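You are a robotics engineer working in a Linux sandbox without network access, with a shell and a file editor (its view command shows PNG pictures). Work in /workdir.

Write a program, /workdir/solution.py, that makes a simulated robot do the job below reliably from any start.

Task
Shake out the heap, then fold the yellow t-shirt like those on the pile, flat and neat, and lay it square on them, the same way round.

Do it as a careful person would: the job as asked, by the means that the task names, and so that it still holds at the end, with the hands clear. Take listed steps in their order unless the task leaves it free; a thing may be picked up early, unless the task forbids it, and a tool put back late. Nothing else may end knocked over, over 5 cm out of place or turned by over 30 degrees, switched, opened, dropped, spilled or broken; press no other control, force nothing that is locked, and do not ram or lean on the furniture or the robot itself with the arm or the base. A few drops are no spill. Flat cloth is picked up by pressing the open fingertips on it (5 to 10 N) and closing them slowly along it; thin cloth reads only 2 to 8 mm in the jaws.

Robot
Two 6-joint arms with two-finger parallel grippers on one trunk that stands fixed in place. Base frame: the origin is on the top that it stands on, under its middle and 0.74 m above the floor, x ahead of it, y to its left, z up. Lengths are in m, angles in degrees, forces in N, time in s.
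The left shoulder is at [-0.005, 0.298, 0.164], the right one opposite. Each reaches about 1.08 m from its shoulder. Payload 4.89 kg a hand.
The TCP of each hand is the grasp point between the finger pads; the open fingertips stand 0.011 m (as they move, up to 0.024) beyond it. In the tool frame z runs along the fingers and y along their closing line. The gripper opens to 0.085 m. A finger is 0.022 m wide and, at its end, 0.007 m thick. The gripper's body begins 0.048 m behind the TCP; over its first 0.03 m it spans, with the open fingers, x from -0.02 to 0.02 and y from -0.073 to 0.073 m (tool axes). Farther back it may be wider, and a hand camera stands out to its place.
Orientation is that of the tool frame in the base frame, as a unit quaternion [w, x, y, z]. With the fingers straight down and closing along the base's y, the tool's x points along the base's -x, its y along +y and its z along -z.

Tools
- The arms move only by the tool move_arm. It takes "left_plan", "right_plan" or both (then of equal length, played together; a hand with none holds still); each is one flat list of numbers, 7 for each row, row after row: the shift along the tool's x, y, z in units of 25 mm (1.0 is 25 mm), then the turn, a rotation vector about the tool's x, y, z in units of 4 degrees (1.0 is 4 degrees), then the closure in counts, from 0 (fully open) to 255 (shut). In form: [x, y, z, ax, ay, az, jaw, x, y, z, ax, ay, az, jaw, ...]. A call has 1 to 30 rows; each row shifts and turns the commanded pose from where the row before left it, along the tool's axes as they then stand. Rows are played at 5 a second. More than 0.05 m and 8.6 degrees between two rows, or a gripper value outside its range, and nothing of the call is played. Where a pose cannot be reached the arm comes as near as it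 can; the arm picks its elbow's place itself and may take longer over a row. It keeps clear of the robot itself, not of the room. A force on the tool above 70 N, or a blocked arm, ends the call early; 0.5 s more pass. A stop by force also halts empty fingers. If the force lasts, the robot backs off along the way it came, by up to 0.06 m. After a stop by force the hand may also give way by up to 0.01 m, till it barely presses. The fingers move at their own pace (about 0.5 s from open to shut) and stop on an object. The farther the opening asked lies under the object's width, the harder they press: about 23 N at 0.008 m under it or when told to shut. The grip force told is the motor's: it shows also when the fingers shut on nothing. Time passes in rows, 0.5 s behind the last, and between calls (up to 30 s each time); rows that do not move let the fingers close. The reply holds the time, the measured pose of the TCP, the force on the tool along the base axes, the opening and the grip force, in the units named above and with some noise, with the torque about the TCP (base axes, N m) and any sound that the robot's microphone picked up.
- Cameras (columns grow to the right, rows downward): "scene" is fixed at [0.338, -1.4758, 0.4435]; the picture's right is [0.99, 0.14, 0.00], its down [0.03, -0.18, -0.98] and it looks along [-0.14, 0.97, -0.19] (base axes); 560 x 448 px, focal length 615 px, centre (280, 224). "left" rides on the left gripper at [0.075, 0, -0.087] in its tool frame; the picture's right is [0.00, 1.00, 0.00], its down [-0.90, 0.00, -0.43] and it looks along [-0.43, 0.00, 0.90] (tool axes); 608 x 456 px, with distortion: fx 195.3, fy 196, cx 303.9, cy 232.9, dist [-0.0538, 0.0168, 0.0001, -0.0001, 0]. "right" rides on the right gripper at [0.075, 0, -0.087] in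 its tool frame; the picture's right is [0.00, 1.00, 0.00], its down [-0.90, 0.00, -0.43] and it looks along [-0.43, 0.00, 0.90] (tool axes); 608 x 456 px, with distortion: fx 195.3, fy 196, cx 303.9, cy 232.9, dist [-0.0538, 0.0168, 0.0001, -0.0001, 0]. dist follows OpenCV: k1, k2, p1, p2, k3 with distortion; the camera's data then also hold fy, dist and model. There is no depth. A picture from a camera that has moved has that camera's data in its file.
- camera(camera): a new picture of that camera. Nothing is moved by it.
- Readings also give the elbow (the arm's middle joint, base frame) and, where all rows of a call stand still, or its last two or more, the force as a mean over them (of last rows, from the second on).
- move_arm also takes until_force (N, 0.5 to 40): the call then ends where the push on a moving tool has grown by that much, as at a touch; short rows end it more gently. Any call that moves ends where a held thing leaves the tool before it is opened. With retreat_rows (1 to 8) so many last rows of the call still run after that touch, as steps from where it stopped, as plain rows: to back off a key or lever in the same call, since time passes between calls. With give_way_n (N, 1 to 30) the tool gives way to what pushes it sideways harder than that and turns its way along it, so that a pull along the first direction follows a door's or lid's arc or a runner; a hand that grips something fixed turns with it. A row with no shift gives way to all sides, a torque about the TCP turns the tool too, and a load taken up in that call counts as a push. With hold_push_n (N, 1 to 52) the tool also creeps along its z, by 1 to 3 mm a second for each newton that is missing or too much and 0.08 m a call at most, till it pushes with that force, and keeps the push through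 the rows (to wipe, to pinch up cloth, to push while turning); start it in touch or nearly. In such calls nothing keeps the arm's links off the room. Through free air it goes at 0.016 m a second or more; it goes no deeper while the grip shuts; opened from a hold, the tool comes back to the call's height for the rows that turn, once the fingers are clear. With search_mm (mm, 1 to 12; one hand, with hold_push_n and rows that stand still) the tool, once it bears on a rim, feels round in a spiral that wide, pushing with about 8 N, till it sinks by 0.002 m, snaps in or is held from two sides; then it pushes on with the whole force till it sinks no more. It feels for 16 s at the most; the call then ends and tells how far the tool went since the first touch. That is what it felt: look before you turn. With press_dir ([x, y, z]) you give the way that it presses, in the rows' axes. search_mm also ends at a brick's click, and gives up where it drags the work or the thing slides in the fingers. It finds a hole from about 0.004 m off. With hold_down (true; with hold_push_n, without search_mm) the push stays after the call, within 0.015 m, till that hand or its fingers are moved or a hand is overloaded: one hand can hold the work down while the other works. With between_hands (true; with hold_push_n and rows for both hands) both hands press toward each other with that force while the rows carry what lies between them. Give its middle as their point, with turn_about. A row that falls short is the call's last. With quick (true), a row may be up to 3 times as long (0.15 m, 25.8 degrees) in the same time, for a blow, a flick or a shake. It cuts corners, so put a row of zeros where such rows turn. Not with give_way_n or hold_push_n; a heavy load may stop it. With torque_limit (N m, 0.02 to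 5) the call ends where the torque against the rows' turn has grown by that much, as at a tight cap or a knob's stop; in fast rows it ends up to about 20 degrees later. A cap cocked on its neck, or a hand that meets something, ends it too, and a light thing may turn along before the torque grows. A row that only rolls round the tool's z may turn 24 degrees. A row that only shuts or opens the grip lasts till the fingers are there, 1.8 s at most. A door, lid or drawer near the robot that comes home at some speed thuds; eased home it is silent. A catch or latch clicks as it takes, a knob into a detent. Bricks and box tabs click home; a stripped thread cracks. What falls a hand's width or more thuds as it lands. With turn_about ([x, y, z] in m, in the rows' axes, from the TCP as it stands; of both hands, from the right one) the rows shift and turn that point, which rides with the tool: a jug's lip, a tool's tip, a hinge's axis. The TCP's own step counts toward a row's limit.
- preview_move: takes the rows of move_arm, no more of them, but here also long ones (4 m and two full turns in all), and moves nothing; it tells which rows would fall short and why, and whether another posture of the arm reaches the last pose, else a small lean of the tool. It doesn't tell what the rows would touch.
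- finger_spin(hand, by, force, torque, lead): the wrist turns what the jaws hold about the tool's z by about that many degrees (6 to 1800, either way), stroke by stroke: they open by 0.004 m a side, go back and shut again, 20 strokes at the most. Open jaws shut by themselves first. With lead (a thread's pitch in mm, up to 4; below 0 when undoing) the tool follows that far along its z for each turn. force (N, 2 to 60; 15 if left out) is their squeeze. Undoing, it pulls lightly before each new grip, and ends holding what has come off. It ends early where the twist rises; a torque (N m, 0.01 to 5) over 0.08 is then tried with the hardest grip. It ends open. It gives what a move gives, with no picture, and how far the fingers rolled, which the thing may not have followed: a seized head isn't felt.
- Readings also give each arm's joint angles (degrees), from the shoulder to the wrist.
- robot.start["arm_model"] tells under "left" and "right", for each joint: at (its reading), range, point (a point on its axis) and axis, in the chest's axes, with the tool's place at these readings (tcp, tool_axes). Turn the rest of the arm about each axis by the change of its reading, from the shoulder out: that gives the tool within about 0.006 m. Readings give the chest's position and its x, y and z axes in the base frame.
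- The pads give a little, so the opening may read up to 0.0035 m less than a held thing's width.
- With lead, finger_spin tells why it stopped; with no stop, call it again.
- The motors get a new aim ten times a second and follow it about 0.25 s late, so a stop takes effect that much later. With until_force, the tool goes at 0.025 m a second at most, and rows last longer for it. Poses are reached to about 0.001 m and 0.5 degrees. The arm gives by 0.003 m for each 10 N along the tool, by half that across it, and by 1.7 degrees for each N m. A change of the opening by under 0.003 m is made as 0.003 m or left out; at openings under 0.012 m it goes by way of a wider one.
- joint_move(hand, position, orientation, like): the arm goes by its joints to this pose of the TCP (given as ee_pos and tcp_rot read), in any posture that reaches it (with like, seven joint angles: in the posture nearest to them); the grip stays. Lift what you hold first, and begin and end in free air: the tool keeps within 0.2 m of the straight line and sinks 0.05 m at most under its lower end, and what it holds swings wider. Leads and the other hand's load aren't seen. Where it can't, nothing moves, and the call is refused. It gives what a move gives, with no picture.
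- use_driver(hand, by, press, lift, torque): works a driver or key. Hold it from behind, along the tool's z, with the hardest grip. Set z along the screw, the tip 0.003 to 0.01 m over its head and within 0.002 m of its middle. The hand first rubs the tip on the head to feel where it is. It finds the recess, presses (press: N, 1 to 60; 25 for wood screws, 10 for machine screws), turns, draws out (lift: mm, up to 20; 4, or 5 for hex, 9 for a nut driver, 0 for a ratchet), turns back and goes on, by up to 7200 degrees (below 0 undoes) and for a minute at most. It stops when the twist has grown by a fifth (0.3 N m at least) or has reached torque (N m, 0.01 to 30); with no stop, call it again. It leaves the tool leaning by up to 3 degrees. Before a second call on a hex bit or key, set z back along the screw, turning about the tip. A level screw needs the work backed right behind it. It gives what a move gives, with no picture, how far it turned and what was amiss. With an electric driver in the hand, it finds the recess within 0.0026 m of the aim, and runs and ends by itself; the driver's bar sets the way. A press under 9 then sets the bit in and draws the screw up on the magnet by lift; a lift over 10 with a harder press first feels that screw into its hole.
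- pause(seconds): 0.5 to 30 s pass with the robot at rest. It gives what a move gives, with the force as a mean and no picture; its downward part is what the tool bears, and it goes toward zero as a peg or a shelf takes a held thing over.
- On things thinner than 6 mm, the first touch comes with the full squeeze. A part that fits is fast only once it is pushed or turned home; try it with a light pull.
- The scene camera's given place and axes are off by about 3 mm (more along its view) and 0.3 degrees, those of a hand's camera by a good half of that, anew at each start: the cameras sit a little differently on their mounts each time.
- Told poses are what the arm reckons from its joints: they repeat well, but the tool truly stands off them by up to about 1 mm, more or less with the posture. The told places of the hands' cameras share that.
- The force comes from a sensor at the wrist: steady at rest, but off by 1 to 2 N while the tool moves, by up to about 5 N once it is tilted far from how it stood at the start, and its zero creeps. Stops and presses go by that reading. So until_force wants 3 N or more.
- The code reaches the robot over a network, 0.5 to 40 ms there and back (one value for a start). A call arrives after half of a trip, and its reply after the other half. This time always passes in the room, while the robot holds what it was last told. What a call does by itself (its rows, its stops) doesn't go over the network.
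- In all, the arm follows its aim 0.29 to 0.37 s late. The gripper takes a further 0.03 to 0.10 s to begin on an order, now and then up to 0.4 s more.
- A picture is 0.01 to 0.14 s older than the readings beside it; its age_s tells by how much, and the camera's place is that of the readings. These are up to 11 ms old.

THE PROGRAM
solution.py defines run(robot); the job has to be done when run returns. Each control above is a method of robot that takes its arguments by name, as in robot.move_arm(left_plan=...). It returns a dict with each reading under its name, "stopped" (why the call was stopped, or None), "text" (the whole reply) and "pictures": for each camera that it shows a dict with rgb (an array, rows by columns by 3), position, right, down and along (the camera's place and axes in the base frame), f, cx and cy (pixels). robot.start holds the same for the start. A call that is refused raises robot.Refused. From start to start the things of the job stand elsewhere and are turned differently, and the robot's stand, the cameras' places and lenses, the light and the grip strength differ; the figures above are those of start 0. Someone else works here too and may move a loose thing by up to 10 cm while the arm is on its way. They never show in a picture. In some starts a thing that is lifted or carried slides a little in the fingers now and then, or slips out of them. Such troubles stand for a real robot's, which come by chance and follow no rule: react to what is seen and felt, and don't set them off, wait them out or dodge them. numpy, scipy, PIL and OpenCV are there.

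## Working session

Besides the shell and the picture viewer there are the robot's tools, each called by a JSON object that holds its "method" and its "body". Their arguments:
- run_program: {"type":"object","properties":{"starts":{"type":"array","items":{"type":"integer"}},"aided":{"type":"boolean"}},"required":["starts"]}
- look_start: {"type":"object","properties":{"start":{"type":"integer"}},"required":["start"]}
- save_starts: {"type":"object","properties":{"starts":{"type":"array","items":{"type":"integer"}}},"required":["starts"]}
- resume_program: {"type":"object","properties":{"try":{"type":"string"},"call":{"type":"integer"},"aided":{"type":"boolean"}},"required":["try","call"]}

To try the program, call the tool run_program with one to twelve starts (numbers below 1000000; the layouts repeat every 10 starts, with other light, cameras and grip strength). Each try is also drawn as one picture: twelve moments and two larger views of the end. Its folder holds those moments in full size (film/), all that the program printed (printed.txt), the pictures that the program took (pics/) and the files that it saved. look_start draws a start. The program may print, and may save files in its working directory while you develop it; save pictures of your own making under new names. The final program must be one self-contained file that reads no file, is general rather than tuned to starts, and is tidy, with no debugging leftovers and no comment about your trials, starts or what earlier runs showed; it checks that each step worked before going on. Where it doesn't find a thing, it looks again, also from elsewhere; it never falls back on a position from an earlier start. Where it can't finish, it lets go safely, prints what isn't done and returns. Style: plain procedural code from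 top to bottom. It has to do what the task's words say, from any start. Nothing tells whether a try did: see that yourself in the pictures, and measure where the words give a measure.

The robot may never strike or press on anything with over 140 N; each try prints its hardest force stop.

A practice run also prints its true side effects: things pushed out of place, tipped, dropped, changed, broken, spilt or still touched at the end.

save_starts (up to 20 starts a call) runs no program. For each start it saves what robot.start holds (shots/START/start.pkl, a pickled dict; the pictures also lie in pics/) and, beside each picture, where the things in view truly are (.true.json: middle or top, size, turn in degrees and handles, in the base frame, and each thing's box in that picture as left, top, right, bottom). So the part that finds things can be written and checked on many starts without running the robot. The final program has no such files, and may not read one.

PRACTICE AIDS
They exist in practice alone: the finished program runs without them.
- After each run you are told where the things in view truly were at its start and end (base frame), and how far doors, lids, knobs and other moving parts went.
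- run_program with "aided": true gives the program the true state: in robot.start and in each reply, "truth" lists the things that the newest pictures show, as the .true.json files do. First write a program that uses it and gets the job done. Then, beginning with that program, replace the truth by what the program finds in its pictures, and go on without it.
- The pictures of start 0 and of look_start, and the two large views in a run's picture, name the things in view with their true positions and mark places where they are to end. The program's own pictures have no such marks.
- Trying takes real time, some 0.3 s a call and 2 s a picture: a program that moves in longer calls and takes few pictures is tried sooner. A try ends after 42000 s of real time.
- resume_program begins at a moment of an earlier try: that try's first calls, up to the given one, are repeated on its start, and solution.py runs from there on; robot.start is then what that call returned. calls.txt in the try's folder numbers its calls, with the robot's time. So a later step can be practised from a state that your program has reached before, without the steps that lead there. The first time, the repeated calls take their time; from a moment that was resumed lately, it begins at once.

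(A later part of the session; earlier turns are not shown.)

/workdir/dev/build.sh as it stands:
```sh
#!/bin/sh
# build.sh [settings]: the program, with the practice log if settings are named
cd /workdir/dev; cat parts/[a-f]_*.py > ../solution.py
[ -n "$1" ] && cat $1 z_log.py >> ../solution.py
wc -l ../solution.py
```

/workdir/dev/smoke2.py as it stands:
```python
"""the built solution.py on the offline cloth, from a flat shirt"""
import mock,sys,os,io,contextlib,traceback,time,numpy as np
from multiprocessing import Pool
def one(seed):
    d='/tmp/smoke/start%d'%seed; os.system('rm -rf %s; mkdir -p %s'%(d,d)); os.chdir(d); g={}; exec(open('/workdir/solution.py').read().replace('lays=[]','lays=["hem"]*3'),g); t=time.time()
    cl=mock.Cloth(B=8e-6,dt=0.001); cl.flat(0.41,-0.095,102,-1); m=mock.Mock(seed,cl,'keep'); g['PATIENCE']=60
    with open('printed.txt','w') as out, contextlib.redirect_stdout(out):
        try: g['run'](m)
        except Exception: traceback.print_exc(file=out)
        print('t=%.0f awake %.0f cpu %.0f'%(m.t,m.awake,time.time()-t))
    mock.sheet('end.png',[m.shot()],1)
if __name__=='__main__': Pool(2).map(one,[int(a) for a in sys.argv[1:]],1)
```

```bash
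cd /workdir/dev; cat parts/e_steps.py
```

```text
# ---------------------------------------------------------------- looking for things

def photo(hand):
    return state["robot"].camera(camera=HANDS[hand])["pictures"][HANDS[hand]]


def look(spot, height=0.41):
    """Bring a free hand's camera over a spot of the table and take a picture."""
    hand = 1 if state["holding"][0] else 0
    x = np.clip(spot[0] - 0.02, 0.22, 0.42)
    roll = max(0.0, 4 + np.degrees(np.arctan2(x - spot[0], height + 0.1)))
    pose = pose_at((x + 0.075 - 0.002 * roll, np.clip(spot[1], -0.25, 0.3 if x > 0.3 else 0.15)), height, 0, 0, roll, 0.085)
    travel(choose([{hand: [pose]}], [VIEW], either_way=False)[1][0])
    return photo(hand)


def find_pile():
    """Look for the pile, where it was last seen and then elsewhere; returns the picture that shows it."""
    spots = [state["pile"]["centre"]] if "pile" in state else []
    for spot in spots + [(0.13, 0.15), (0.13, -0.15), (0.42, 0.2), (0.42, -0.2)]:
        for _ in range(2):
            picture = look(spot, 0.33)
            boxes = [box for box in map(as_packet, patches(top_view(picture, PILE_TOP - 0.004))) if box]
            if not boxes:
                break
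            box = min(boxes, key=lambda box: np.linalg.norm(box["centre"] - spot))
            if np.linalg.norm(box["centre"] - spot) < 0.08:
                state["pile"] = box
                return picture
            spot = box["centre"]
    raise Trouble("the pile is not to be seen")


def shirt_in(picture):
    """The largest patch of cloth beside the pile.  A small one is a thick one, and is seen at a greater height."""
    for height in (0.005, 0.018):
        view = top_view(picture, height)
        shirt = next(iter(patches(view, pile_shadow(view))), None)
        if not shirt or shirt["area"] > HEAP_AREA:
            break
    return shirt


def find_shirt(spot):
    """Look at the shirt from right above it, beginning at this spot."""
    others = [(0.42, -0.15), (0.15, -0.2), (0.42, 0.3), (0.15, 0.2)]
    for _ in range(6):
        shirt = shirt_in(look(spot))
        if shirt and shirt["whole"] and np.linalg.norm(shirt["centre"] - spot) < 0.14:
            return shirt
        if shirt:
            spot = shirt["centre"]
        elif others:
            spot = others.pop(0)
    raise Trouble("the shirt is not to be seen")


def still_there(shirt, hand, height):
    """Whether the cloth under a hovering hand lies as it did in the last look."""
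    view = top_view(photo(hand), height + 0.006)
    near = view["seen"] & ~view["dark"] & (np.linalg.norm(GRID - state["poses"][hand, :2], axis=-1) < 0.06)
    inside, outside = near & (shirt["distance"] < -0.008), near & (shirt["distance"] > 0.03)
    return (inside & ~view["cloth"]).sum() + (outside & view["cloth"]).sum() < 0.35 * near.sum() + 1


def take(shirt, options, freedom, thick=False):
    """Pinch the shirt where the best option begins; returns its hands and the key poses that follow."""
    option, keys = choose(options, freedom)
    hands = [hand for hand in sorted(option) if not state["holding"][hand]]
    hover = keys[0].copy()
    hover[hands, 2] += 0.13 if thick else 0.08
    travel(hover)
    if not still_there(shirt, hands[0], keys[0, hands[0], 2]):
        raise Trouble("the shirt is no longer where it was seen")
    pinch(keys[0], hands, thick)
    keys[1:, sorted(option), 6] = 0
    return sorted(option), keys[1:]


# ---------------------------------------------------------------- shaking out

def end_grip(shirt, end):
    """A point just inside an end of the shirt, and the heading from the end to it."""
    inward = unit(shirt["points"][np.linalg.norm(shirt["points"] - end, axis=1) < 0.06].mean(0) - end)
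    return end + 0.02 * inward, bearing(inward)


def far_ends(shirt, origin):
    """Ends of the shirt that lie apart from each other, those farthest from the origin first."""
    outline, ends = shirt["outline"], []
    for point in outline[np.argsort(-np.linalg.norm(outline - origin, axis=1))]:
        if all(np.linalg.norm(point - end) > 0.06 for end in ends):
            ends.append(point)
    return ends[:8]


def third_corner(shirt):
    """If the shirt lies doubled between two far ends, the corner that stands off from that line."""
    first = far_ends(shirt, shirt["centre"])[0]
    span = far_ends(shirt, first)[0] - first
    off = np.abs((shirt["outline"] - first) @ heading(bearing(span) + 90))
    return [shirt["outline"][off.argmax()]] if np.linalg.norm(span) > 0.4 and off.max() > 0.1 else []


def trailing_stroke(hand):
    """From high up, down and across the table, so that what hangs from the hand comes to lie behind it."""
    side = SIDE[hand]
    return [pose_at((0.45, -0.15 * side), 0.565, -90 * side, 0, -50),
            pose_at((0.45, 0.1 * side), 0.3, -90 * side, 0, -20),
            pose_at((0.45, 0.4 * side), 0.025, -90 * side, 0, -10)]


def draw_out(shirt, choices, thick=False):
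    """Lift the shirt by one end, shake it and lay it out at full length.  The hand keeps its hold."""
    options = []
    for hand, end in choices:
        point, inward = end_grip(shirt, end)
        turn = nearest_way(inward, -70 * SIDE[hand])
        options.append({hand: [pose_at(point, 0, turn, gap=0.06), pose_at(point, 0.15, turn)] + trailing_stroke(hand)})
    hands, keys = take(shirt, options, [(0, 0, 0, 15, 0, 6), LOOSE, LOOSE, LOOSE, SET_DOWN], thick)
    lift_and_shake(keys[:2], hands)
    follow(keys[2:], step=0.06, quick=True)
    return hands[0]


def lay_down(keys, onward):
    """Lift the shirt with both hands, draw it taut, shake it and lay it down along the keys."""
    width, held = spacing(keys[2]), spacing(state["poses"])
    lifting = spaced(keys[:3], min(held, width))
    if held < width - 0.012:
        follow(lifting, step=0.07, quick=True)
        if follow(keys[2:3], until_force=2.5):
            width = spacing(state["poses"]) - 0.012
        lifting = spaced(keys[2:3], width)
    lift_and_shake(lifting, [0, 1])
    follow(spaced(keys[3:], width), step=0.04)
    let_go([0, 1], onward)


def spread_between_ends(shirt, end):
    """With one end held, take the other and lay the shirt down doubled along that line."""
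    point, inward = end_grip(shirt, end)
    option = {}
    for hand, side in enumerate(SIDE):
        start = state["poses"][hand]
        if not state["holding"][hand]:
            start = pose_at(point, 0, nearest_way(inward, -90 * side), gap=0.06)
        turn = -90 * side - 10
        path = [((0.42, 0.0), 0.32, -15), ((0.29, -0.04), 0.43, -20), ((0.24, -0.04), 0.33, -20),
                ((0.4, -0.08), 0.17, -15), ((0.545, -0.11), 0.02, -10)]
        option[hand] = [start, pose_at(start, 0.12, start[3])] + [
            pose_at(middle + 0.265 * side * heading(80), z, turn, 0, roll) for middle, z, roll in path]
    lay_down(take(shirt, [option], [(0, 0, 0, 15, 0, 6)] + [CARRY] * 5 + [SET_DOWN])[1], None)


def shake_out(shirt, choices):
    """Hang the shirt by an end, then by its lowest end, and so on, till it is held across its longest span."""
    state["lays"] = []
    for lift in range(3):
        holder = draw_out(shirt, choices, thick=lift == 0 and shirt["area"] < HEAP_AREA)
        held = state["poses"][holder, :2].copy()
        shirt = find_shirt((0.45, 0.15 * SIDE[holder]))
        ends = far_ends(shirt, held)
        if np.linalg.norm(ends[0] - held) > LONG_SPAN or lift == 2:
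            return spread_between_ends(shirt, ends[0])
        let_go([holder])
        choices = [(1 - holder, end) for end in ends[:2]]


def side_grips(shirt, pose, side):
    """Where the inner finger goes at the sleeve's tip and the hem's corner of a side, with the ways out and up."""
    grips, marks = [], np.array([SLEEVE, HEM]) * [side, 1]
    for mark, slant, rise in zip(marks, (0, -1), (-0.003, 0.017)):
        tip, inner, lower = place(pose, mark + [(0, 0), (-0.002 * side, 0), (0, 0.002)])
        outward, upward = unit(tip - inner), unit(tip - lower)
        if at_fold(pose, mark):
            tip = tip_near(shirt, tip, unit(tip - shirt["centre"]))
            way = end_grip(shirt, tip)[1]
            up = nearest_way(way + 90, bearing(np.subtract(*place(pose, marks))))
            grips.append((tip + min(BITE, 0.028) * heading(way), -heading(way), heading(up)))
        else:
            tip = tip_near(shirt, tip, unit(outward + slant * upward))
            grips.append((tip - BITE * outward + rise * upward, outward, upward))
    return grips


def spreading_place():
    """The pose in which the shirt is to be spread, clear of the pile."""
    pose, pile = SPREAD_POSE.copy(), signed_distance(filled(corners(state["pile"])))
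    while pose[1] > 0.02 and sample(pile, place(pose, state["rim"])).min() < 0.015:
        pose[1] -= 0.01
    return pose


def lay_sideways(shirt, pose, side):
    """Hang the shirt by the sleeve and hem of one side and lay it down flat where it is to be folded."""
    goal = spreading_place()
    ends = np.array([(SLEEVE[0] - BITE, SLEEVE[1] + 0.003), (HEM[0] - BITE, HEM[1] - 0.017)])
    paths = ([(0.36, 0.38), (0.48, 0.53), (0.48, 0.47), (0.35, 0.37), (0.21, 0.25), (0.07, 0.1), (0, LAY_HEIGHT)],
             [(0.27, 0.31), (0.35, 0.445), (0.35, 0.385), (0.31, 0.29), (0.195, 0.19), (0.065, 0.075), (0, LAY_HEIGHT)])
    option = {}
    for hand, (inner, outward, upward) in enumerate(side_grips(shirt, pose, side)):
        turn = goal[2] - 180 + wrap(bearing(upward) - goal[2])
        option[hand] = [pose_at(inner + GAP / 2 * outward, 0, turn, gap=GAP), pose_at(inner - 0.02 * outward, 0.1, turn)]
        for (behind, z), lean in zip(paths[hand], (0, 0, 0, 0, -10, -12, -10)):
            option[hand].append(pose_at(place(goal, ends[hand] - [behind, 0]), z, goal[2] - 180, lean))
    lay_down(take(shirt, [option], [ON_CLOTH] + [CARRY] * 7 + [SET_DOWN])[1], goal[2] - 90)
    state["lays"].append("side")


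def lay_by_hem(shirt, pose, face_up):
    """Hang the shirt by its hem and lay it on its front.  A drape the other way first sets the sleeves trailing."""
    goal, upward = spreading_place(), heading(pose[2])
    grips = []
    for side in SIDE:
        outward = side * heading(pose[2] - 90)
        corner = tip_near(shirt, place(pose, [(side * HEM[0], HEM[1])])[0], unit(outward - upward))
        grips.append(corner - 0.017 * outward + (BITE - GAP / 2) * upward)
    route = [(share, place(goal, [(0, down)])[0], z) for share, down, z in HEM_WAY]
    route.insert(0, (0.25, (np.mean(grips, 0) + route[0][1]) / 2, 0.32))
    options = []
    for order in (-1, 1) if face_up else (1, -1):
        starts = grips[::order]
        first = 90 + wrap(pose[2] - 90 * order - 90)
        last = goal[2] + 90 * order * (1 if face_up else -1)
        option = {}
        for hand, (start, side) in enumerate(zip(starts, SIDE)):
            option[hand] = [pose_at(start, 0, first, gap=GAP), pose_at(start + 0.03 * upward, 0.1, first)]
            for share, middle, z in route:
                turn = first + share * (last - first)
                option[hand].append(pose_at(middle + side * (HEM[0] - 0.017) * heading(turn), z, turn))
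        options.append(option)
    lay_down(take(shirt, options, [ON_CLOTH] + [CARRY] * len(route) + [SET_DOWN])[1], goal[2] + 180)
    state["lays"].append("over" if face_up else "hem")


def at_fold(pose, corner):
    """Whether the shirt is doubled along a line through this corner of the pattern."""
    return len(pose) > 3 and abs(corner @ heading(pose[3]) - pose[4]) < 0.035


def lies_free(pose, corner):
    """Whether no other part of a doubled shirt lies over or under this corner of the pattern."""
    point = corner - [np.sign(corner[0]) * BITE, 0]
    other = point - 2 * (point @ heading(pose[3]) - pose[4]) * heading(pose[3])
    return at_fold(pose, corner) or sample(state["pattern"], other[None] + PATTERN_ORIGIN)[0] > 0.01


def shows(shirt, pose, corner):
    """Whether the outline reaches out to this corner of the pattern, or nearly, as a curled sleeve does."""
    return sample(shirt["distance"], place(pose, [corner]))[0] < (0.08 if corner[1] < ARMPIT[1] else 0.03)


def is_face_up(shirt):
    return len(shirt["red"]) * CELL ** 2 > 0.0008


def flat_pose(shirt):
    """The shirt's pose if it lies flat on its front where it is to be folded, else None.

    The sleeves end up inside, so they may be curled.  Each further lay asks a little less of the neck.
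    """
    if state["lays"][-1:] != ["hem"] or is_face_up(shirt):
        return None
    goal = spreading_place()
    pose, error = fit_body(refine(goal, shirt)[0], shirt)
    across = (shirt["outline"] - pose[:2]) @ heading(pose[2] - 90)
    marks = np.array([NECK, (0.09, 0.017), (0.16, 0.045)])
    dent = sample(shirt["distance"], place(pose, np.vstack([marks, marks * [-1, 1]]))).max()
    even = error < 0.008 and dent < 0.01 + 0.004 * state["lays"].count("hem") and across.min() < -0.2 and across.max() > 0.18
    return pose if even and np.all(np.abs(pose - goal) < (0.035, 0.06, 12)) else None


def ways_to_lay(shirt):
    """The lays that the shirt's outline allows, the most promising first, and its free corners."""
    tips = [np.array(corner) * [side, 1] for corner in (SLEEVE, HEM) for side in (1, -1)]
    face_up, hem = is_face_up(shirt), find_hem(shirt)
    pose, error = recognise(shirt, [()])
    is_open = error < (0.03 if state["lays"] else 0.016)
    if is_open:
        free = [shows(shirt, pose, tip) for tip in tips]
        if hem is None and error < 0.02 and free[2] and free[3]:
            hem = pose
    else:
        pose, error = recognise(shirt, FOLD_LINES)
        free = [error < 0.0115 and lies_free(pose, tip) for tip in tips]
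    sides = [side for i, side in enumerate((1, -1)) if free[i] and free[i + 2]]
    ways = [(lay_sideways, pose, side) for side in (sides[::-1] if face_up else sides)]
    if hem is not None:
        # A lay by the hem ends the smoothest.  A sideways one is better at turning over and at freeing a sleeve.
        sideways = state["lays"][-2:] != ["side"] * 2 if face_up else state["lays"][-2:] == ["hem"] * 2
        ways.insert(int(sideways and is_open and (-1 if face_up else 1) in sides), (lay_by_hem, hem, face_up))
    return ways, [tip_near(shirt, tip, unit(tip - shirt["centre"])) for tip in place(pose, tips)[free]]


def spread(shirt):
    """Do what brings the shirt nearer to lying flat on its front."""
    ways, ends = ways_to_lay(shirt)
    for lay, *how in ways if len(state["lays"]) < 7 else []:
        try:
            return lay(shirt, *how)
        except OutOfReach:
            pass
    ends += third_corner(shirt) + far_ends(shirt, shirt["centre"])
    choices = [(hand, end) for end in ends for hand in (0, 1)]
    first = state["setbacks"] % len(choices)
    shake_out(shirt, choices[first:] + choices[:first])


# ---------------------------------------------------------------- folding

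def fold_over(shirt, starts, ends, rise, lean, heights, orders):
    """Pinch the shirt at two points and carry them over in an arc to two others."""
    way = unit((ends - starts).sum(0))
    phases = np.linspace(0, 1, 6)
    strokes = []
    for start, end, height in zip(starts - GAP / 2 * way, ends, heights):
        strokes.append([pose_at(start + (end - start) * (1 - np.cos(np.pi * t)) / 2,
                                rise * np.linalg.norm(end - start) / 2 * np.sin(np.pi * t) + height * t,
                                bearing(way) - 90, -lean * np.clip(1.7 * t - 0.7, 0, 1), gap=GAP) for t in phases])
    options = [dict(zip(order, strokes)) for order in orders]
    follow(take(shirt, options, [ON_CLOTH] + [CARRY] * 4 + [SET_DOWN])[1], step=0.03)
    let_go([0, 1], bearing(way))


def fold_side(shirt, pose, side):
    """Fold a sleeve and its side over the back, along a line that gives the pile's width."""
    allowance, heights = SIDE_FOLDS[side]
    starts = np.array([grip[0] for grip in side_grips(shirt, pose, side)])
    outward = side * heading(pose[2] - 90)
    beyond = (starts - pose[:2]) @ outward - state["pile"]["width"] / 2
    state["spread"] = pose
    fold_over(shirt, starts, starts - (2 * beyond[:, None] - allowance) * outward, 0.8, 40, heights, [(0, 1)])


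def fold_in_half(shirt, strip):
    """Fold the collar down to the hem, so that the front comes up."""
    allowance, heights = HALF_FOLD
    upward, across = heading(strip["heading"]), heading(strip["heading"] + 90)
    lanes = strip["back"] + np.outer([1, -1], across) * (strip["width"] / 2 - 0.02)
    depth = BITE + 0.011
    landing = strip["length"] - 2 * state["pile"]["length"] - allowance + depth
    ends = lanes + landing * upward + 0.005 * across
    fold_over(shirt, lanes + (strip["length"] - depth) * upward, ends, 0.7, 32, heights, [(0, 1), (1, 0)])
    state["spot"] = strip["back"] + 0.1 * upward


def one_side_folded(shirt):
    """The shirt's pose if its first side lies folded over along the right line, else None."""
    half_width = state["pile"]["width"] / 2
    pose, error = refine(np.append(state["spread"], [180, half_width]), shirt)
    pose = fit_body(pose[:3], shirt, -0.06)[0]
    edge = np.max((shirt["outline"] - pose[:2]) @ heading(pose[2] + 90))
    return pose if error < 0.011 and abs(edge - half_width - 0.005) < 0.025 else None


def matches_pile(box, *sizes):
    return all(abs(box[size] - state["pile"][size] - ROUNDED_EDGES) < SIZE_TOLERANCE for size in sizes)


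def neat_strip(shirt):
    """The shirt's box if both of its sides lie folded in to the pile's width, else None."""
    strip = measure(shirt, state["spread"][2])
    straight = strip["ragged"] < 0.02 and abs(strip["length"] - HEM[1]) < 0.035 and not is_face_up(shirt)
    return strip if straight and matches_pile(strip, "width") else None


def neat_packet(shirt):
    """The shirt's box if it lies folded to the size of the pile, else None."""
    packet = as_packet(shirt)
    return packet if packet and packet["ragged"] < 0.02 and matches_pile(packet, "width", "length") else None


def fold(shirt):
    """Make the fold that the shirt is ready for, if any; tells whether there was one."""
    strip = None if state["spread"] is None else neat_strip(shirt)
    folded = None if state["spread"] is None or strip else one_side_folded(shirt)
    flat = flat_pose(shirt)
    try:
        if strip:
            fold_in_half(shirt, strip)
        elif folded is not None:
            fold_side(shirt, folded, 1)
        elif flat is not None:
            fold_side(shirt, flat, -1)
        else:
            return False
    except OutOfReach:
        return False
    return True


# ---------------------------------------------------------------- stacking

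def way_onto_pile(packet):
    """The way of the held edge that sets the hanging end on the pile's, and lays the rest down without sliding.

    Each row holds the edge's middle, its height, the collar's heading and the lean of the hands.
    """
    pile, hanging = state["pile"], packet["length"] - PACKET_LEAD
    return np.array([[*(pile["centre"] + (packet["length"] / 2 - back * hanging) * heading(pile["heading"])),
                      PILE_TOP + up * hanging, pile["heading"], 15 * min(1, 1.5 * up)] for back, up in PACKET_WAY])


def edge_strokes(way, lanes, gap):
    return {hand: [pose_at(row[:2] + lane * heading(row[3] + 90), row[2], row[3] + 90, -row[4], gap=gap) for row in way]
            for hand, lane in enumerate(lanes)}


def follow_pile():
    """With the shirt hanging before it, see by its print whether the pile has been moved."""
    pile = state["pile"]
    for band in whole_bands(top_view(photo(1), PILE_TOP - 0.004), pile):
        moved = moved_with_print(pile, band, pile["heading"])
        if 0.012 < np.linalg.norm(corners(moved) - corners(pile), axis=1).mean() < 0.13:
            state["pile"] = moved


def stack(patch, packet, height):
    """Lift the folded shirt from this height by its folded edge, let it hang and lay it on the pile."""
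    way, onward = way_onto_pile(packet), heading(packet["heading"])
    grip = np.array([*(packet["back"] + PACKET_BITE * onward), height, packet["heading"], 0])
    carry = np.linspace(grip + [*(0.07 * onward), 0.11, 0, 15], way[0], 5)
    carry[1:, 2] = np.minimum(carry[1:, 2] + 0.05, way[0, 2])
    whole = np.vstack([grip, carry, way[1:]])
    options = [edge_strokes(whole, lanes, PACKET_GAP) for lanes in PACKET_LANES]
    keys = take(patch, options, [(0, 0, 0, 3, 4, 12 if height else 3)] + [SQUARELY] * (len(whole) - 1), thick=True)[1]
    follow(keys[:len(carry)], step=0.035)
    lanes = (keys[len(carry) - 1, :, :2] - way[0, :2]) @ heading(way[0, 3] + 90)
    state["packet"] = packet
    follow_pile()
    way = np.vstack([way[0], way_onto_pile(packet)])
    follow(choose([edge_strokes(way, lanes, 0.0)], [SQUARELY] * len(way))[1][1:], step=0.022)
    let_go([0, 1])


def packet_on_pile(packet):
    """Look at the pile; returns the patch there, the box of the folded shirt on it and whether that lies square.

    Returns None if much of the shirt lies beside the pile.
    """
    pile = state["pile"]
    picture = look(pile["centre"], 0.35)
    beside = shirt_in(picture)
    if beside and beside["area"] > 0.013:
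        return None
    view = top_view(picture, PILE_TOP + 0.012)
    bands = whole_bands(view, packet)
    check(bands, "the folded shirt is not to be seen on the pile")
    box = moved_with_print(packet, max(bands, key=lambda band: band.mean(0) @ heading(pile["heading"])), pile["heading"])
    patch = min(patches(view), key=lambda patch: np.linalg.norm(patch["centre"] - box["centre"]))
    together = measure(patch, pile["heading"])
    return patch, box, matches_pile(together, "width", "length") and abs(wrap(box["heading"] - pile["heading"])) < 9
```

```bash
cd /workdir/dev; ./build.sh z_a.py; python -c "
import ast;ast.parse(open('/workdir/solution.py').read());print('ok')"; timeout 500 python smoke2.py 2>&1 | tail -8
```

```text
1291 ../solution.py
ok
```

```bash
cd /workdir/dev; cat smoke2.py; ls; cat smoke.py | head -60
```

```text
"""the built solution.py on the offline cloth, from a flat shirt"""
import mock,sys,os,io,contextlib,traceback,time,numpy as np
from multiprocessing import Pool
def one(seed):
    d='/tmp/smoke/start%d'%seed; os.system('rm -rf %s; mkdir -p %s'%(d,d)); os.chdir(d); g={}; exec(open('/workdir/solution.py').read().replace('lays=[]','lays=["hem"]*3'),g); t=time.time()
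    cl=mock.Cloth(B=8e-6,dt=0.001); cl.flat(0.41,-0.095,102,-1); m=mock.Mock(seed,cl,'keep'); g['PATIENCE']=60
    with open('printed.txt','w') as out, contextlib.redirect_stdout(out):
        try: g['run'](m)
        except Exception: traceback.print_exc(file=out)
        print('t=%.0f awake %.0f cpu %.0f'%(m.t,m.awake,time.time()-t))
    mock.sheet('end.png',[m.shot()],1)
if __name__=='__main__': Pool(2).map(one,[int(a) for a in sys.argv[1:]],1)
arm.py
base.py
build.sh
cloth.py
e1.py
e2.py
e3.py
ed1.py
ed2.py
ed3.py
ex.py
exp.py
f1.py
f2.py
f3.py
f4.py
f5.py
fit.npy
full.py
g1.py
g2.py
g5.py
geo.py
geo2.py
geo3.py
geo4.py
jit.py
kin.py
l1.py
l2.py
l3.py
l4.py
l5.py
l6.py
lab.py
lib1.py
lv.py
mock.py
mock0.py
mont.py
p1.py
p2.py
p3.py
parts
parts_B
piles.npy
pr.py
rend.py
seg.py
sheet1.py
smoke.py
smoke2.py
stage.py
sub.py
t1.py
t10.py
t11.py
t12.py
t13.py
t14.py
t15.py
t16.py
t2.py
t20.py
t21.py
t22.py
t23.py
t24.py
t25.py
t26.py
t27.py
t3.py
t4.py
t5.py
t6.py
t7.py
t8.py
t9.py
v2.py
v3.py
v4.py
v5.py
v6.py
vis.py
z_a.py
z_dry.py
z_log.py
z_probe.py
"""smoke.py seed...: the built solution.py on the offline cloth"""
import mock,sys,os,io,contextlib,traceback,time,numpy as np
from multiprocessing import Pool
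def one(seed):
    d='/tmp/smoke/start%d'%seed; os.system('rm -rf %s; mkdir -p %s'%(d,d)); os.chdir(d); g={}; exec(open('/workdir/solution.py').read(),g); t=time.time()
    m=mock.Mock(seed,mock.Cloth(h=0.016,dt=0.001,B=4e-6),slip=float(os.environ.get('SLIP',0))); g['PATIENCE']=int(os.environ.get('PATIENCE',300))
    with open('printed.txt','w') as out, contextlib.redirect_stdout(out):
        try: g['run'](m)
        except Exception: traceback.print_exc(file=out)
        print('t=%.0f awake %.0f cpu %.0f'%(m.t,m.awake,time.time()-t))
if __name__=='__main__': Pool(2).map(one,[int(a) for a in sys.argv[1:]],1)
```

{"method": "run_program", "body": {"starts": [54,55,56,57,58,59,60,61,62,63,64,65], "aided": true}}

```text
start 54: the program ran to its end; ended at 334 s after 264 calls; force stops 0; side effects: none; picture: runs/014_start54/film.png
truly, at the start (base frame, m): yellow t-shirt middle [0.137, -0.201, 0.03], its own corners (two of the hem, then the upper outer ends) [[0.145, -0.272, 0.002], [0.139, -0.217, 0.001], [0.239, -0.165, 0.001], [0.062, -0.261, 0.001]], the middle of its top edge [0.164, -0.115, 0.004], 20% lying open
truly, at the end (base frame, m): yellow t-shirt middle [0.1, 0.173, 0.053], its own corners (two of the hem, then the upper outer ends) [[0.129, 0.241, 0.043], [0.164, 0.143, 0.057], [0.149, 0.155, 0.057], [0.164, 0.21, 0.043]], the middle of its top edge [0.235, 0.193, 0.026], 35% lying open; folded yellow t-shirt middle [0.099, 0.188, 0.01], turned -80.0 degrees
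{'HEM_WAY': [(0.5, 0.2, 0.47), (0.75, 0.2, 0.46), (1, 0.2, 0.42), (1, 0, 0.22), (1, -0.03, 0.44), (1, -0.03, 0.4), (1, 0.06, 0.31), (1, 0.18, 0.21), (1, 0.33, 0.088), (1, 0.39899999999999997, 0.008)], 'PACKET_WAY': [(-0.25, 1.12), (-0.15, 0.98), (0.32, 0.84), (0.6, 0.6), (0.85, 0.32), (1.0, 0.09)]}

start 55: the program ran to its end; ended at 264 s after 233 calls; force stops 0; side effects: none; picture: runs/014_start55/film.png
truly, at the start (base frame, m): yellow t-shirt middle [0.166, -0.209, 0.03], its own corners (two of the hem, then the upper outer ends) [[0.203, -0.225, 0.001], [0.151, -0.228, 0.001], [0.053, -0.229, 0.001], [0.206, -0.15, 0.001]], the middle of its top edge [0.147, -0.223, 0.046], 20% lying open
truly, at the end (base frame, m): yellow t-shirt middle [0.143, 0.175, 0.051], its own corners (two of the hem, then the upper outer ends) [[0.233, 0.248, 0.038], [0.252, 0.131, 0.014], [0.232, 0.126, 0.05], [0.087, 0.253, 0.051]], the middle of its top edge [0.235, 0.199, 0.042], 31% lying open; folded yellow t-shirt middle [0.112, 0.174, 0.031], turned -81.0 degrees
{'HEM_WAY': [(0.5, 0.2, 0.47), (0.75, 0.2, 0.46), (1, 0.2, 0.42), (1, 0, 0.22), (1, -0.04, 0.44), (1, -0.04, 0.4), (1, 0.06, 0.365), (1, 0.14, 0.305), (1, 0.235, 0.21), (1, 0.345, 0.088), (1, 0.39899999999999997, 0.008)], 'PACKET_WAY': [(-0.25, 1.12), (-0.15, 0.98), (0.32, 0.84), (0.6, 0.6), (0.85, 0.32), (1.0, 0.09)]}
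A step failed: the shirt slipped out of the right hand

start 56: the program ran to its end; ended at 388 s after 313 calls; force stops 0; side effects: sample tee is still touched; picture: runs/014_start56/film.png
truly, at the start (base frame, m): yellow t-shirt middle [0.137, -0.201, 0.03], its own corners (two of the hem, then the upper outer ends) [[0.145, -0.272, 0.002], [0.139, -0.217, 0.001], [0.239, -0.165, 0.001], [0.062, -0.261, 0.001]], the middle of its top edge [0.164, -0.115, 0.004], 20% lying open
truly, at the end (base frame, m): yellow t-shirt middle [0.106, 0.209, 0.058], its own corners (two of the hem, then the upper outer ends) [[0.157, 0.25, 0.043], [0.171, 0.185, 0.047], [0.147, 0.218, 0.052], [0.123, 0.277, 0.064]], the middle of its top edge [0.236, 0.183, 0.047], 29% lying open; folded yellow t-shirt middle [0.123, 0.204, 0.031], turned -93.0 degrees; folded yellow t-shirt middle [0.121, 0.205, 0.01], turned -96.0 degrees
{'HEM_WAY': [(0.5, 0.2, 0.47), (0.75, 0.2, 0.46), (1, 0.2, 0.42), (1, 0, 0.22), (1, -0.03, 0.44), (1, -0.03, 0.4), (1, 0.06, 0.31), (1, 0.18, 0.21), (1, 0.33, 0.088), (1, 0.39899999999999997, 0.008)], 'PACKET_WAY': [(-0.25, 1.12), (-0.15, 0.98), (0.36, 0.92), (0.72, 0.66), (0.93, 0.36), (1.0, 0.09)]}

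start 57: the program ran to its end; ended at 377 s after 310 calls; force stops 0; side effects: sample tee is still touched; picture: runs/014_start57/film.png
truly, at the start (base frame, m): yellow t-shirt middle [0.137, -0.201, 0.03], its own corners (two of the hem, then the upper outer ends) [[0.145, -0.272, 0.002], [0.139, -0.217, 0.001], [0.239, -0.165, 0.001], [0.062, -0.261, 0.001]], the middle of its top edge [0.164, -0.114, 0.004], 20% lying open
truly, at the end (base frame, m): yellow t-shirt middle [0.101, 0.21, 0.053], its own corners (two of the hem, then the upper outer ends) [[0.118, 0.285, 0.047], [0.174, 0.172, 0.051], [0.124, 0.116, 0.045], [0.114, 0.284, 0.06]], the middle of its top edge [0.237, 0.245, 0.039], 35% lying open; folded yellow t-shirt middle [0.12, 0.225, 0.01], turned -78.0 degrees
{'HEM_WAY': [(0.5, 0.2, 0.47), (0.75, 0.2, 0.46), (1, 0.2, 0.42), (1, 0, 0.22), (1, -0.04, 0.44), (1, -0.04, 0.4), (1, 0.06, 0.365), (1, 0.14, 0.305), (1, 0.235, 0.21), (1, 0.345, 0.088), (1, 0.39899999999999997, 0.008)], 'PACKET_WAY': [(-0.25, 1.12), (-0.15, 0.98), (0.36, 0.92), (0.72, 0.66), (0.93, 0.36), (1.0, 0.09)]}
A step failed: the shirt slipped out of the right hand

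start 58: the program ran to its end; ended at 327 s after 242 calls; force stops 0; side effects: none; picture: runs/014_start58/film.png
truly, at the start (base frame, m): yellow t-shirt middle [0.137, -0.201, 0.03], its own corners (two of the hem, then the upper outer ends) [[0.145, -0.272, 0.002], [0.139, -0.217, 0.001], [0.239, -0.165, 0.001], [0.062, -0.261, 0.001]], the middle of its top edge [0.164, -0.115, 0.004], 20% lying open; folded yellow t-shirt middle [0.148, 0.191, 0.031], turned -111.0 degrees
truly, at the end (base frame, m): yellow t-shirt middle [0.148, 0.198, 0.054], its own corners (two of the hem, then the upper outer ends) [[0.227, 0.215, 0.051], [0.202, 0.164, 0.064], [0.14, 0.14, 0.05], [0.217, 0.219, 0.052]], the middle of its top edge [0.253, 0.151, 0.041], 31% lying open; folded yellow t-shirt middle [0.147, 0.191, 0.031], turned -111.0 degrees; folded yellow t-shirt middle [0.146, 0.198, 0.01], turned -114.0 degrees
{'HEM_WAY': [(0.5, 0.2, 0.47), (0.75, 0.2, 0.46), (1, 0.2, 0.42), (1, 0, 0.22), (1, -0.03, 0.44), (1, -0.03, 0.4), (1, 0.06, 0.31), (1, 0.18, 0.21), (1, 0.33, 0.088), (1, 0.39899999999999997, 0.008)], 'PACKET_WAY': [(-0.2, 1.12), (-0.1, 0.98), (0.22, 0.84), (0.5, 0.6), (0.78, 0.32), (1.0, 0.09)]}
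A step failed: the hands cannot get there

start 59: the program ran to its end; ended at 258 s after 214 calls; force stops 0; side effects: none; picture: runs/014_start59/film.png
truly, at the start (base frame, m): yellow t-shirt middle [0.137, -0.201, 0.03], its own corners (two of the hem, then the upper outer ends) [[0.145, -0.272, 0.002], [0.139, -0.217, 0.001], [0.239, -0.165, 0.001], [0.062, -0.261, 0.001]], the middle of its top edge [0.164, -0.114, 0.004], 20% lying open
truly, at the end (base frame, m): yellow t-shirt middle [0.127, 0.198, 0.054], its own corners (two of the hem, then the upper outer ends) [[0.194, 0.243, 0.062], [0.218, 0.193, 0.057], [0.198, 0.207, 0.05], [0.1, 0.251, 0.052]], the middle of its top edge [0.218, 0.243, 0.036], 30% lying open; folded yellow t-shirt middle [0.109, 0.195, 0.031], turned -72.0 degrees; folded yellow t-shirt middle [0.107, 0.202, 0.01], turned -75.0 degrees
{'HEM_WAY': [(0.5, 0.2, 0.47), (0.75, 0.2, 0.46), (1, 0.2, 0.42), (1, 0, 0.22), (1, -0.04, 0.44), (1, -0.04, 0.4), (1, 0.06, 0.365), (1, 0.14, 0.305), (1, 0.235, 0.21), (1, 0.345, 0.088), (1, 0.39899999999999997, 0.008)], 'PACKET_WAY': [(-0.2, 1.12), (-0.1, 0.98), (0.22, 0.84), (0.5, 0.6), (0.78, 0.32), (1.0, 0.09)]}
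A step failed: the shirt slipped out of the left hand

start 60: the program ran to its end; ended at 336 s after 271 calls; force stops 0; side effects: none; picture: runs/014_start60/film.png
truly, at the start (base frame, m): yellow t-shirt middle [0.166, -0.209, 0.03], its own corners (two of the hem, then the upper outer ends) [[0.203, -0.225, 0.001], [0.151, -0.228, 0.001], [0.053, -0.229, 0.001], [0.206, -0.15, 0.001]], the middle of its top edge [0.147, -0.223, 0.046], 20% lying open
truly, at the end (base frame, m): yellow t-shirt middle [0.145, 0.181, 0.056], its own corners (two of the hem, then the upper outer ends) [[0.244, 0.177, 0.057], [0.228, 0.127, 0.052], [0.141, 0.144, 0.054], [0.152, 0.278, 0.051]], the middle of its top edge [0.247, 0.155, 0.054], 27% lying open; folded yellow t-shirt middle [0.151, 0.176, 0.031], turned -105.0 degrees; folded yellow t-shirt middle [0.149, 0.179, 0.01], turned -107.0 degrees
{'HEM_WAY': [(0.5, 0.2, 0.47), (0.75, 0.2, 0.46), (1, 0.2, 0.42), (1, 0, 0.22), (1, -0.03, 0.44), (1, -0.03, 0.4), (1, 0.06, 0.31), (1, 0.18, 0.21), (1, 0.33, 0.088), (1, 0.39899999999999997, 0.008)], 'PACKET_WAY': [(-0.25, 1.12), (-0.15, 0.98), (0.32, 0.84), (0.6, 0.6), (0.85, 0.32), (1.0, 0.09)]}

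start 61: the program ran to its end; ended at 269 s after 220 calls; force stops 0; side effects: none; picture: runs/014_start61/film.png
truly, at the start (base frame, m): yellow t-shirt middle [0.166, -0.209, 0.03], its own corners (two of the hem, then the upper outer ends) [[0.203, -0.225, 0.001], [0.151, -0.228, 0.001], [0.053, -0.229, 0.001], [0.206, -0.15, 0.001]], the middle of its top edge [0.147, -0.223, 0.046], 20% lying open
truly, at the end (base frame, m): yellow t-shirt middle [0.524, -0.079, 0.011], its own corners (two of the hem, then the upper outer ends) [[0.368, -0.099, 0.002], [0.525, -0.347, 0.007], [0.361, -0.092, 0.007], [0.586, 0.154, 0.003]], the middle of its top edge [0.567, 0.066, 0.031], 43% lying open
{'HEM_WAY': [(0.5, 0.2, 0.47), (0.75, 0.2, 0.46), (1, 0.2, 0.42), (1, 0, 0.22), (1, -0.04, 0.44), (1, -0.04, 0.4), (1, 0.06, 0.365), (1, 0.14, 0.305), (1, 0.235, 0.21), (1, 0.345, 0.088), (1, 0.39899999999999997, 0.008)], 'PACKET_WAY': [(-0.25, 1.12), (-0.15, 0.98), (0.32, 0.84), (0.6, 0.6), (0.85, 0.32), (1.0, 0.09)]}
TIME UP before lay_by_hem

start 62: the program ran to its end; ended at 366 s after 294 calls; force stops 0; side effects: sample tee is still touched; picture: runs/014_start62/film.png
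truly, at the start (base frame, m): yellow t-shirt middle [0.166, -0.209, 0.03], its own corners (two of the hem, then the upper outer ends) [[0.203, -0.225, 0.001], [0.151, -0.228, 0.001], [0.053, -0.229, 0.001], [0.206, -0.15, 0.001]], the middle of its top edge [0.147, -0.223, 0.046], 20% lying open
truly, at the end (base frame, m): yellow t-shirt middle [0.076, 0.189, 0.057], its own corners (two of the hem, then the upper outer ends) [[0.128, 0.217, 0.048], [0.124, 0.135, 0.052], [0.124, 0.177, 0.046], [0.091, 0.208, 0.048]], the middle of its top edge [0.209, 0.191, 0.043], 29% lying open; folded yellow t-shirt middle [0.09, 0.182, 0.031], turned -95.0 degrees; folded yellow t-shirt middle [0.088, 0.181, 0.01], turned -98.0 degrees
{'HEM_WAY': [(0.5, 0.2, 0.47), (0.75, 0.2, 0.46), (1, 0.2, 0.42), (1, 0, 0.22), (1, -0.03, 0.44), (1, -0.03, 0.4), (1, 0.06, 0.31), (1, 0.18, 0.21), (1, 0.33, 0.088), (1, 0.39899999999999997, 0.008)], 'PACKET_WAY': [(-0.25, 1.12), (-0.15, 0.98), (0.36, 0.92), (0.72, 0.66), (0.93, 0.36), (1.0, 0.09)]}

start 63: the program ran to its end; ended at 355 s after 274 calls; force stops 0; side effects: none; picture: runs/014_start63/film.png
truly, at the start (base frame, m): yellow t-shirt middle [0.166, -0.209, 0.03], its own corners (two of the hem, then the upper outer ends) [[0.203, -0.225, 0.001], [0.151, -0.228, 0.001], [0.053, -0.229, 0.001], [0.206, -0.15, 0.001]], the middle of its top edge [0.147, -0.223, 0.046], 20% lying open
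truly, at the end (base frame, m): yellow t-shirt middle [0.117, 0.213, 0.057], its own corners (two of the hem, then the upper outer ends) [[0.19, 0.235, 0.055], [0.169, 0.162, 0.053], [0.168, 0.204, 0.048], [0.136, 0.288, 0.052]], the middle of its top edge [0.236, 0.18, 0.044], 30% lying open; folded yellow t-shirt middle [0.13, 0.205, 0.031], turned -107.0 degrees; folded yellow t-shirt middle [0.128, 0.209, 0.01], turned -109.0 degrees
{'HEM_WAY': [(0.5, 0.2, 0.47), (0.75, 0.2, 0.46), (1, 0.2, 0.42), (1, 0, 0.22), (1, -0.04, 0.44), (1, -0.04, 0.4), (1, 0.06, 0.365), (1, 0.14, 0.305), (1, 0.235, 0.21), (1, 0.345, 0.088), (1, 0.39899999999999997, 0.008)], 'PACKET_WAY': [(-0.25, 1.12), (-0.15, 0.98), (0.36, 0.92), (0.72, 0.66), (0.93, 0.36), (1.0, 0.09)]}

start 64: the program ran to its end; ended at 317 s after 241 calls; force stops 0; side effects: none; picture: runs/014_start64/film.png
truly, at the start (base frame, m): yellow t-shirt middle [0.137, -0.201, 0.03], its own corners (two of the hem, then the upper outer ends) [[0.145, -0.272, 0.002], [0.139, -0.217, 0.001], [0.239, -0.165, 0.001], [0.062, -0.261, 0.001]], the middle of its top edge [0.164, -0.114, 0.004], 20% lying open
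truly, at the end (base frame, m): yellow t-shirt middle [0.099, 0.181, 0.056], its own corners (two of the hem, then the upper outer ends) [[0.171, 0.232, 0.056], [0.197, 0.184, 0.049], [0.06, 0.145, 0.048], [0.135, 0.231, 0.05]], the middle of its top edge [0.217, 0.187, 0.045], 29% lying open; folded yellow t-shirt middle [0.098, 0.178, 0.031], turned -77.0 degrees; folded yellow t-shirt middle [0.097, 0.188, 0.01], turned -80.0 degrees
{'HEM_WAY': [(0.5, 0.2, 0.47), (0.75, 0.2, 0.46), (1, 0.2, 0.42), (1, 0, 0.22), (1, -0.03, 0.44), (1, -0.03, 0.4), (1, 0.06, 0.31), (1, 0.18, 0.21), (1, 0.33, 0.088), (1, 0.39899999999999997, 0.008)], 'PACKET_WAY': [(-0.2, 1.12), (-0.1, 0.98), (0.22, 0.84), (0.5, 0.6), (0.78, 0.32), (1.0, 0.09)]}

start 65: the program ran to its end; ended at 301 s after 231 calls; force stops 0; side effects: none; picture: runs/014_start65/film.png
truly, at the start (base frame, m): yellow t-shirt middle [0.166, -0.209, 0.03], its own corners (two of the hem, then the upper outer ends) [[0.203, -0.225, 0.001], [0.151, -0.228, 0.001], [0.053, -0.229, 0.001], [0.206, -0.15, 0.001]], the middle of its top edge [0.147, -0.223, 0.046], 20% lying open; folded yellow t-shirt middle [0.123, 0.176, 0.031], turned -81.0 degrees
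truly, at the end (base frame, m): yellow t-shirt middle [0.397, -0.108, 0.008], its own corners (two of the hem, then the upper outer ends) [[0.589, -0.268, 0.015], [0.403, -0.29, 0.015], [0.239, -0.092, 0.002], [0.538, 0.045, 0.004]], the middle of its top edge [0.315, 0.078, 0.006], 72% lying open
{'HEM_WAY': [(0.5, 0.2, 0.47), (0.75, 0.2, 0.46), (1, 0.2, 0.42), (1, 0, 0.22), (1, -0.04, 0.44), (1, -0.04, 0.4), (1, 0.06, 0.365), (1, 0.14, 0.305), (1, 0.235, 0.21), (1, 0.345, 0.088), (1, 0.39899999999999997, 0.008)], 'PACKET_WAY': [(-0.2, 1.12), (-0.1, 0.98), (0.22, 0.84), (0.5, 0.6), (0.78, 0.32), (1.0, 0.09)]}
TIME UP before lay_sideways
```

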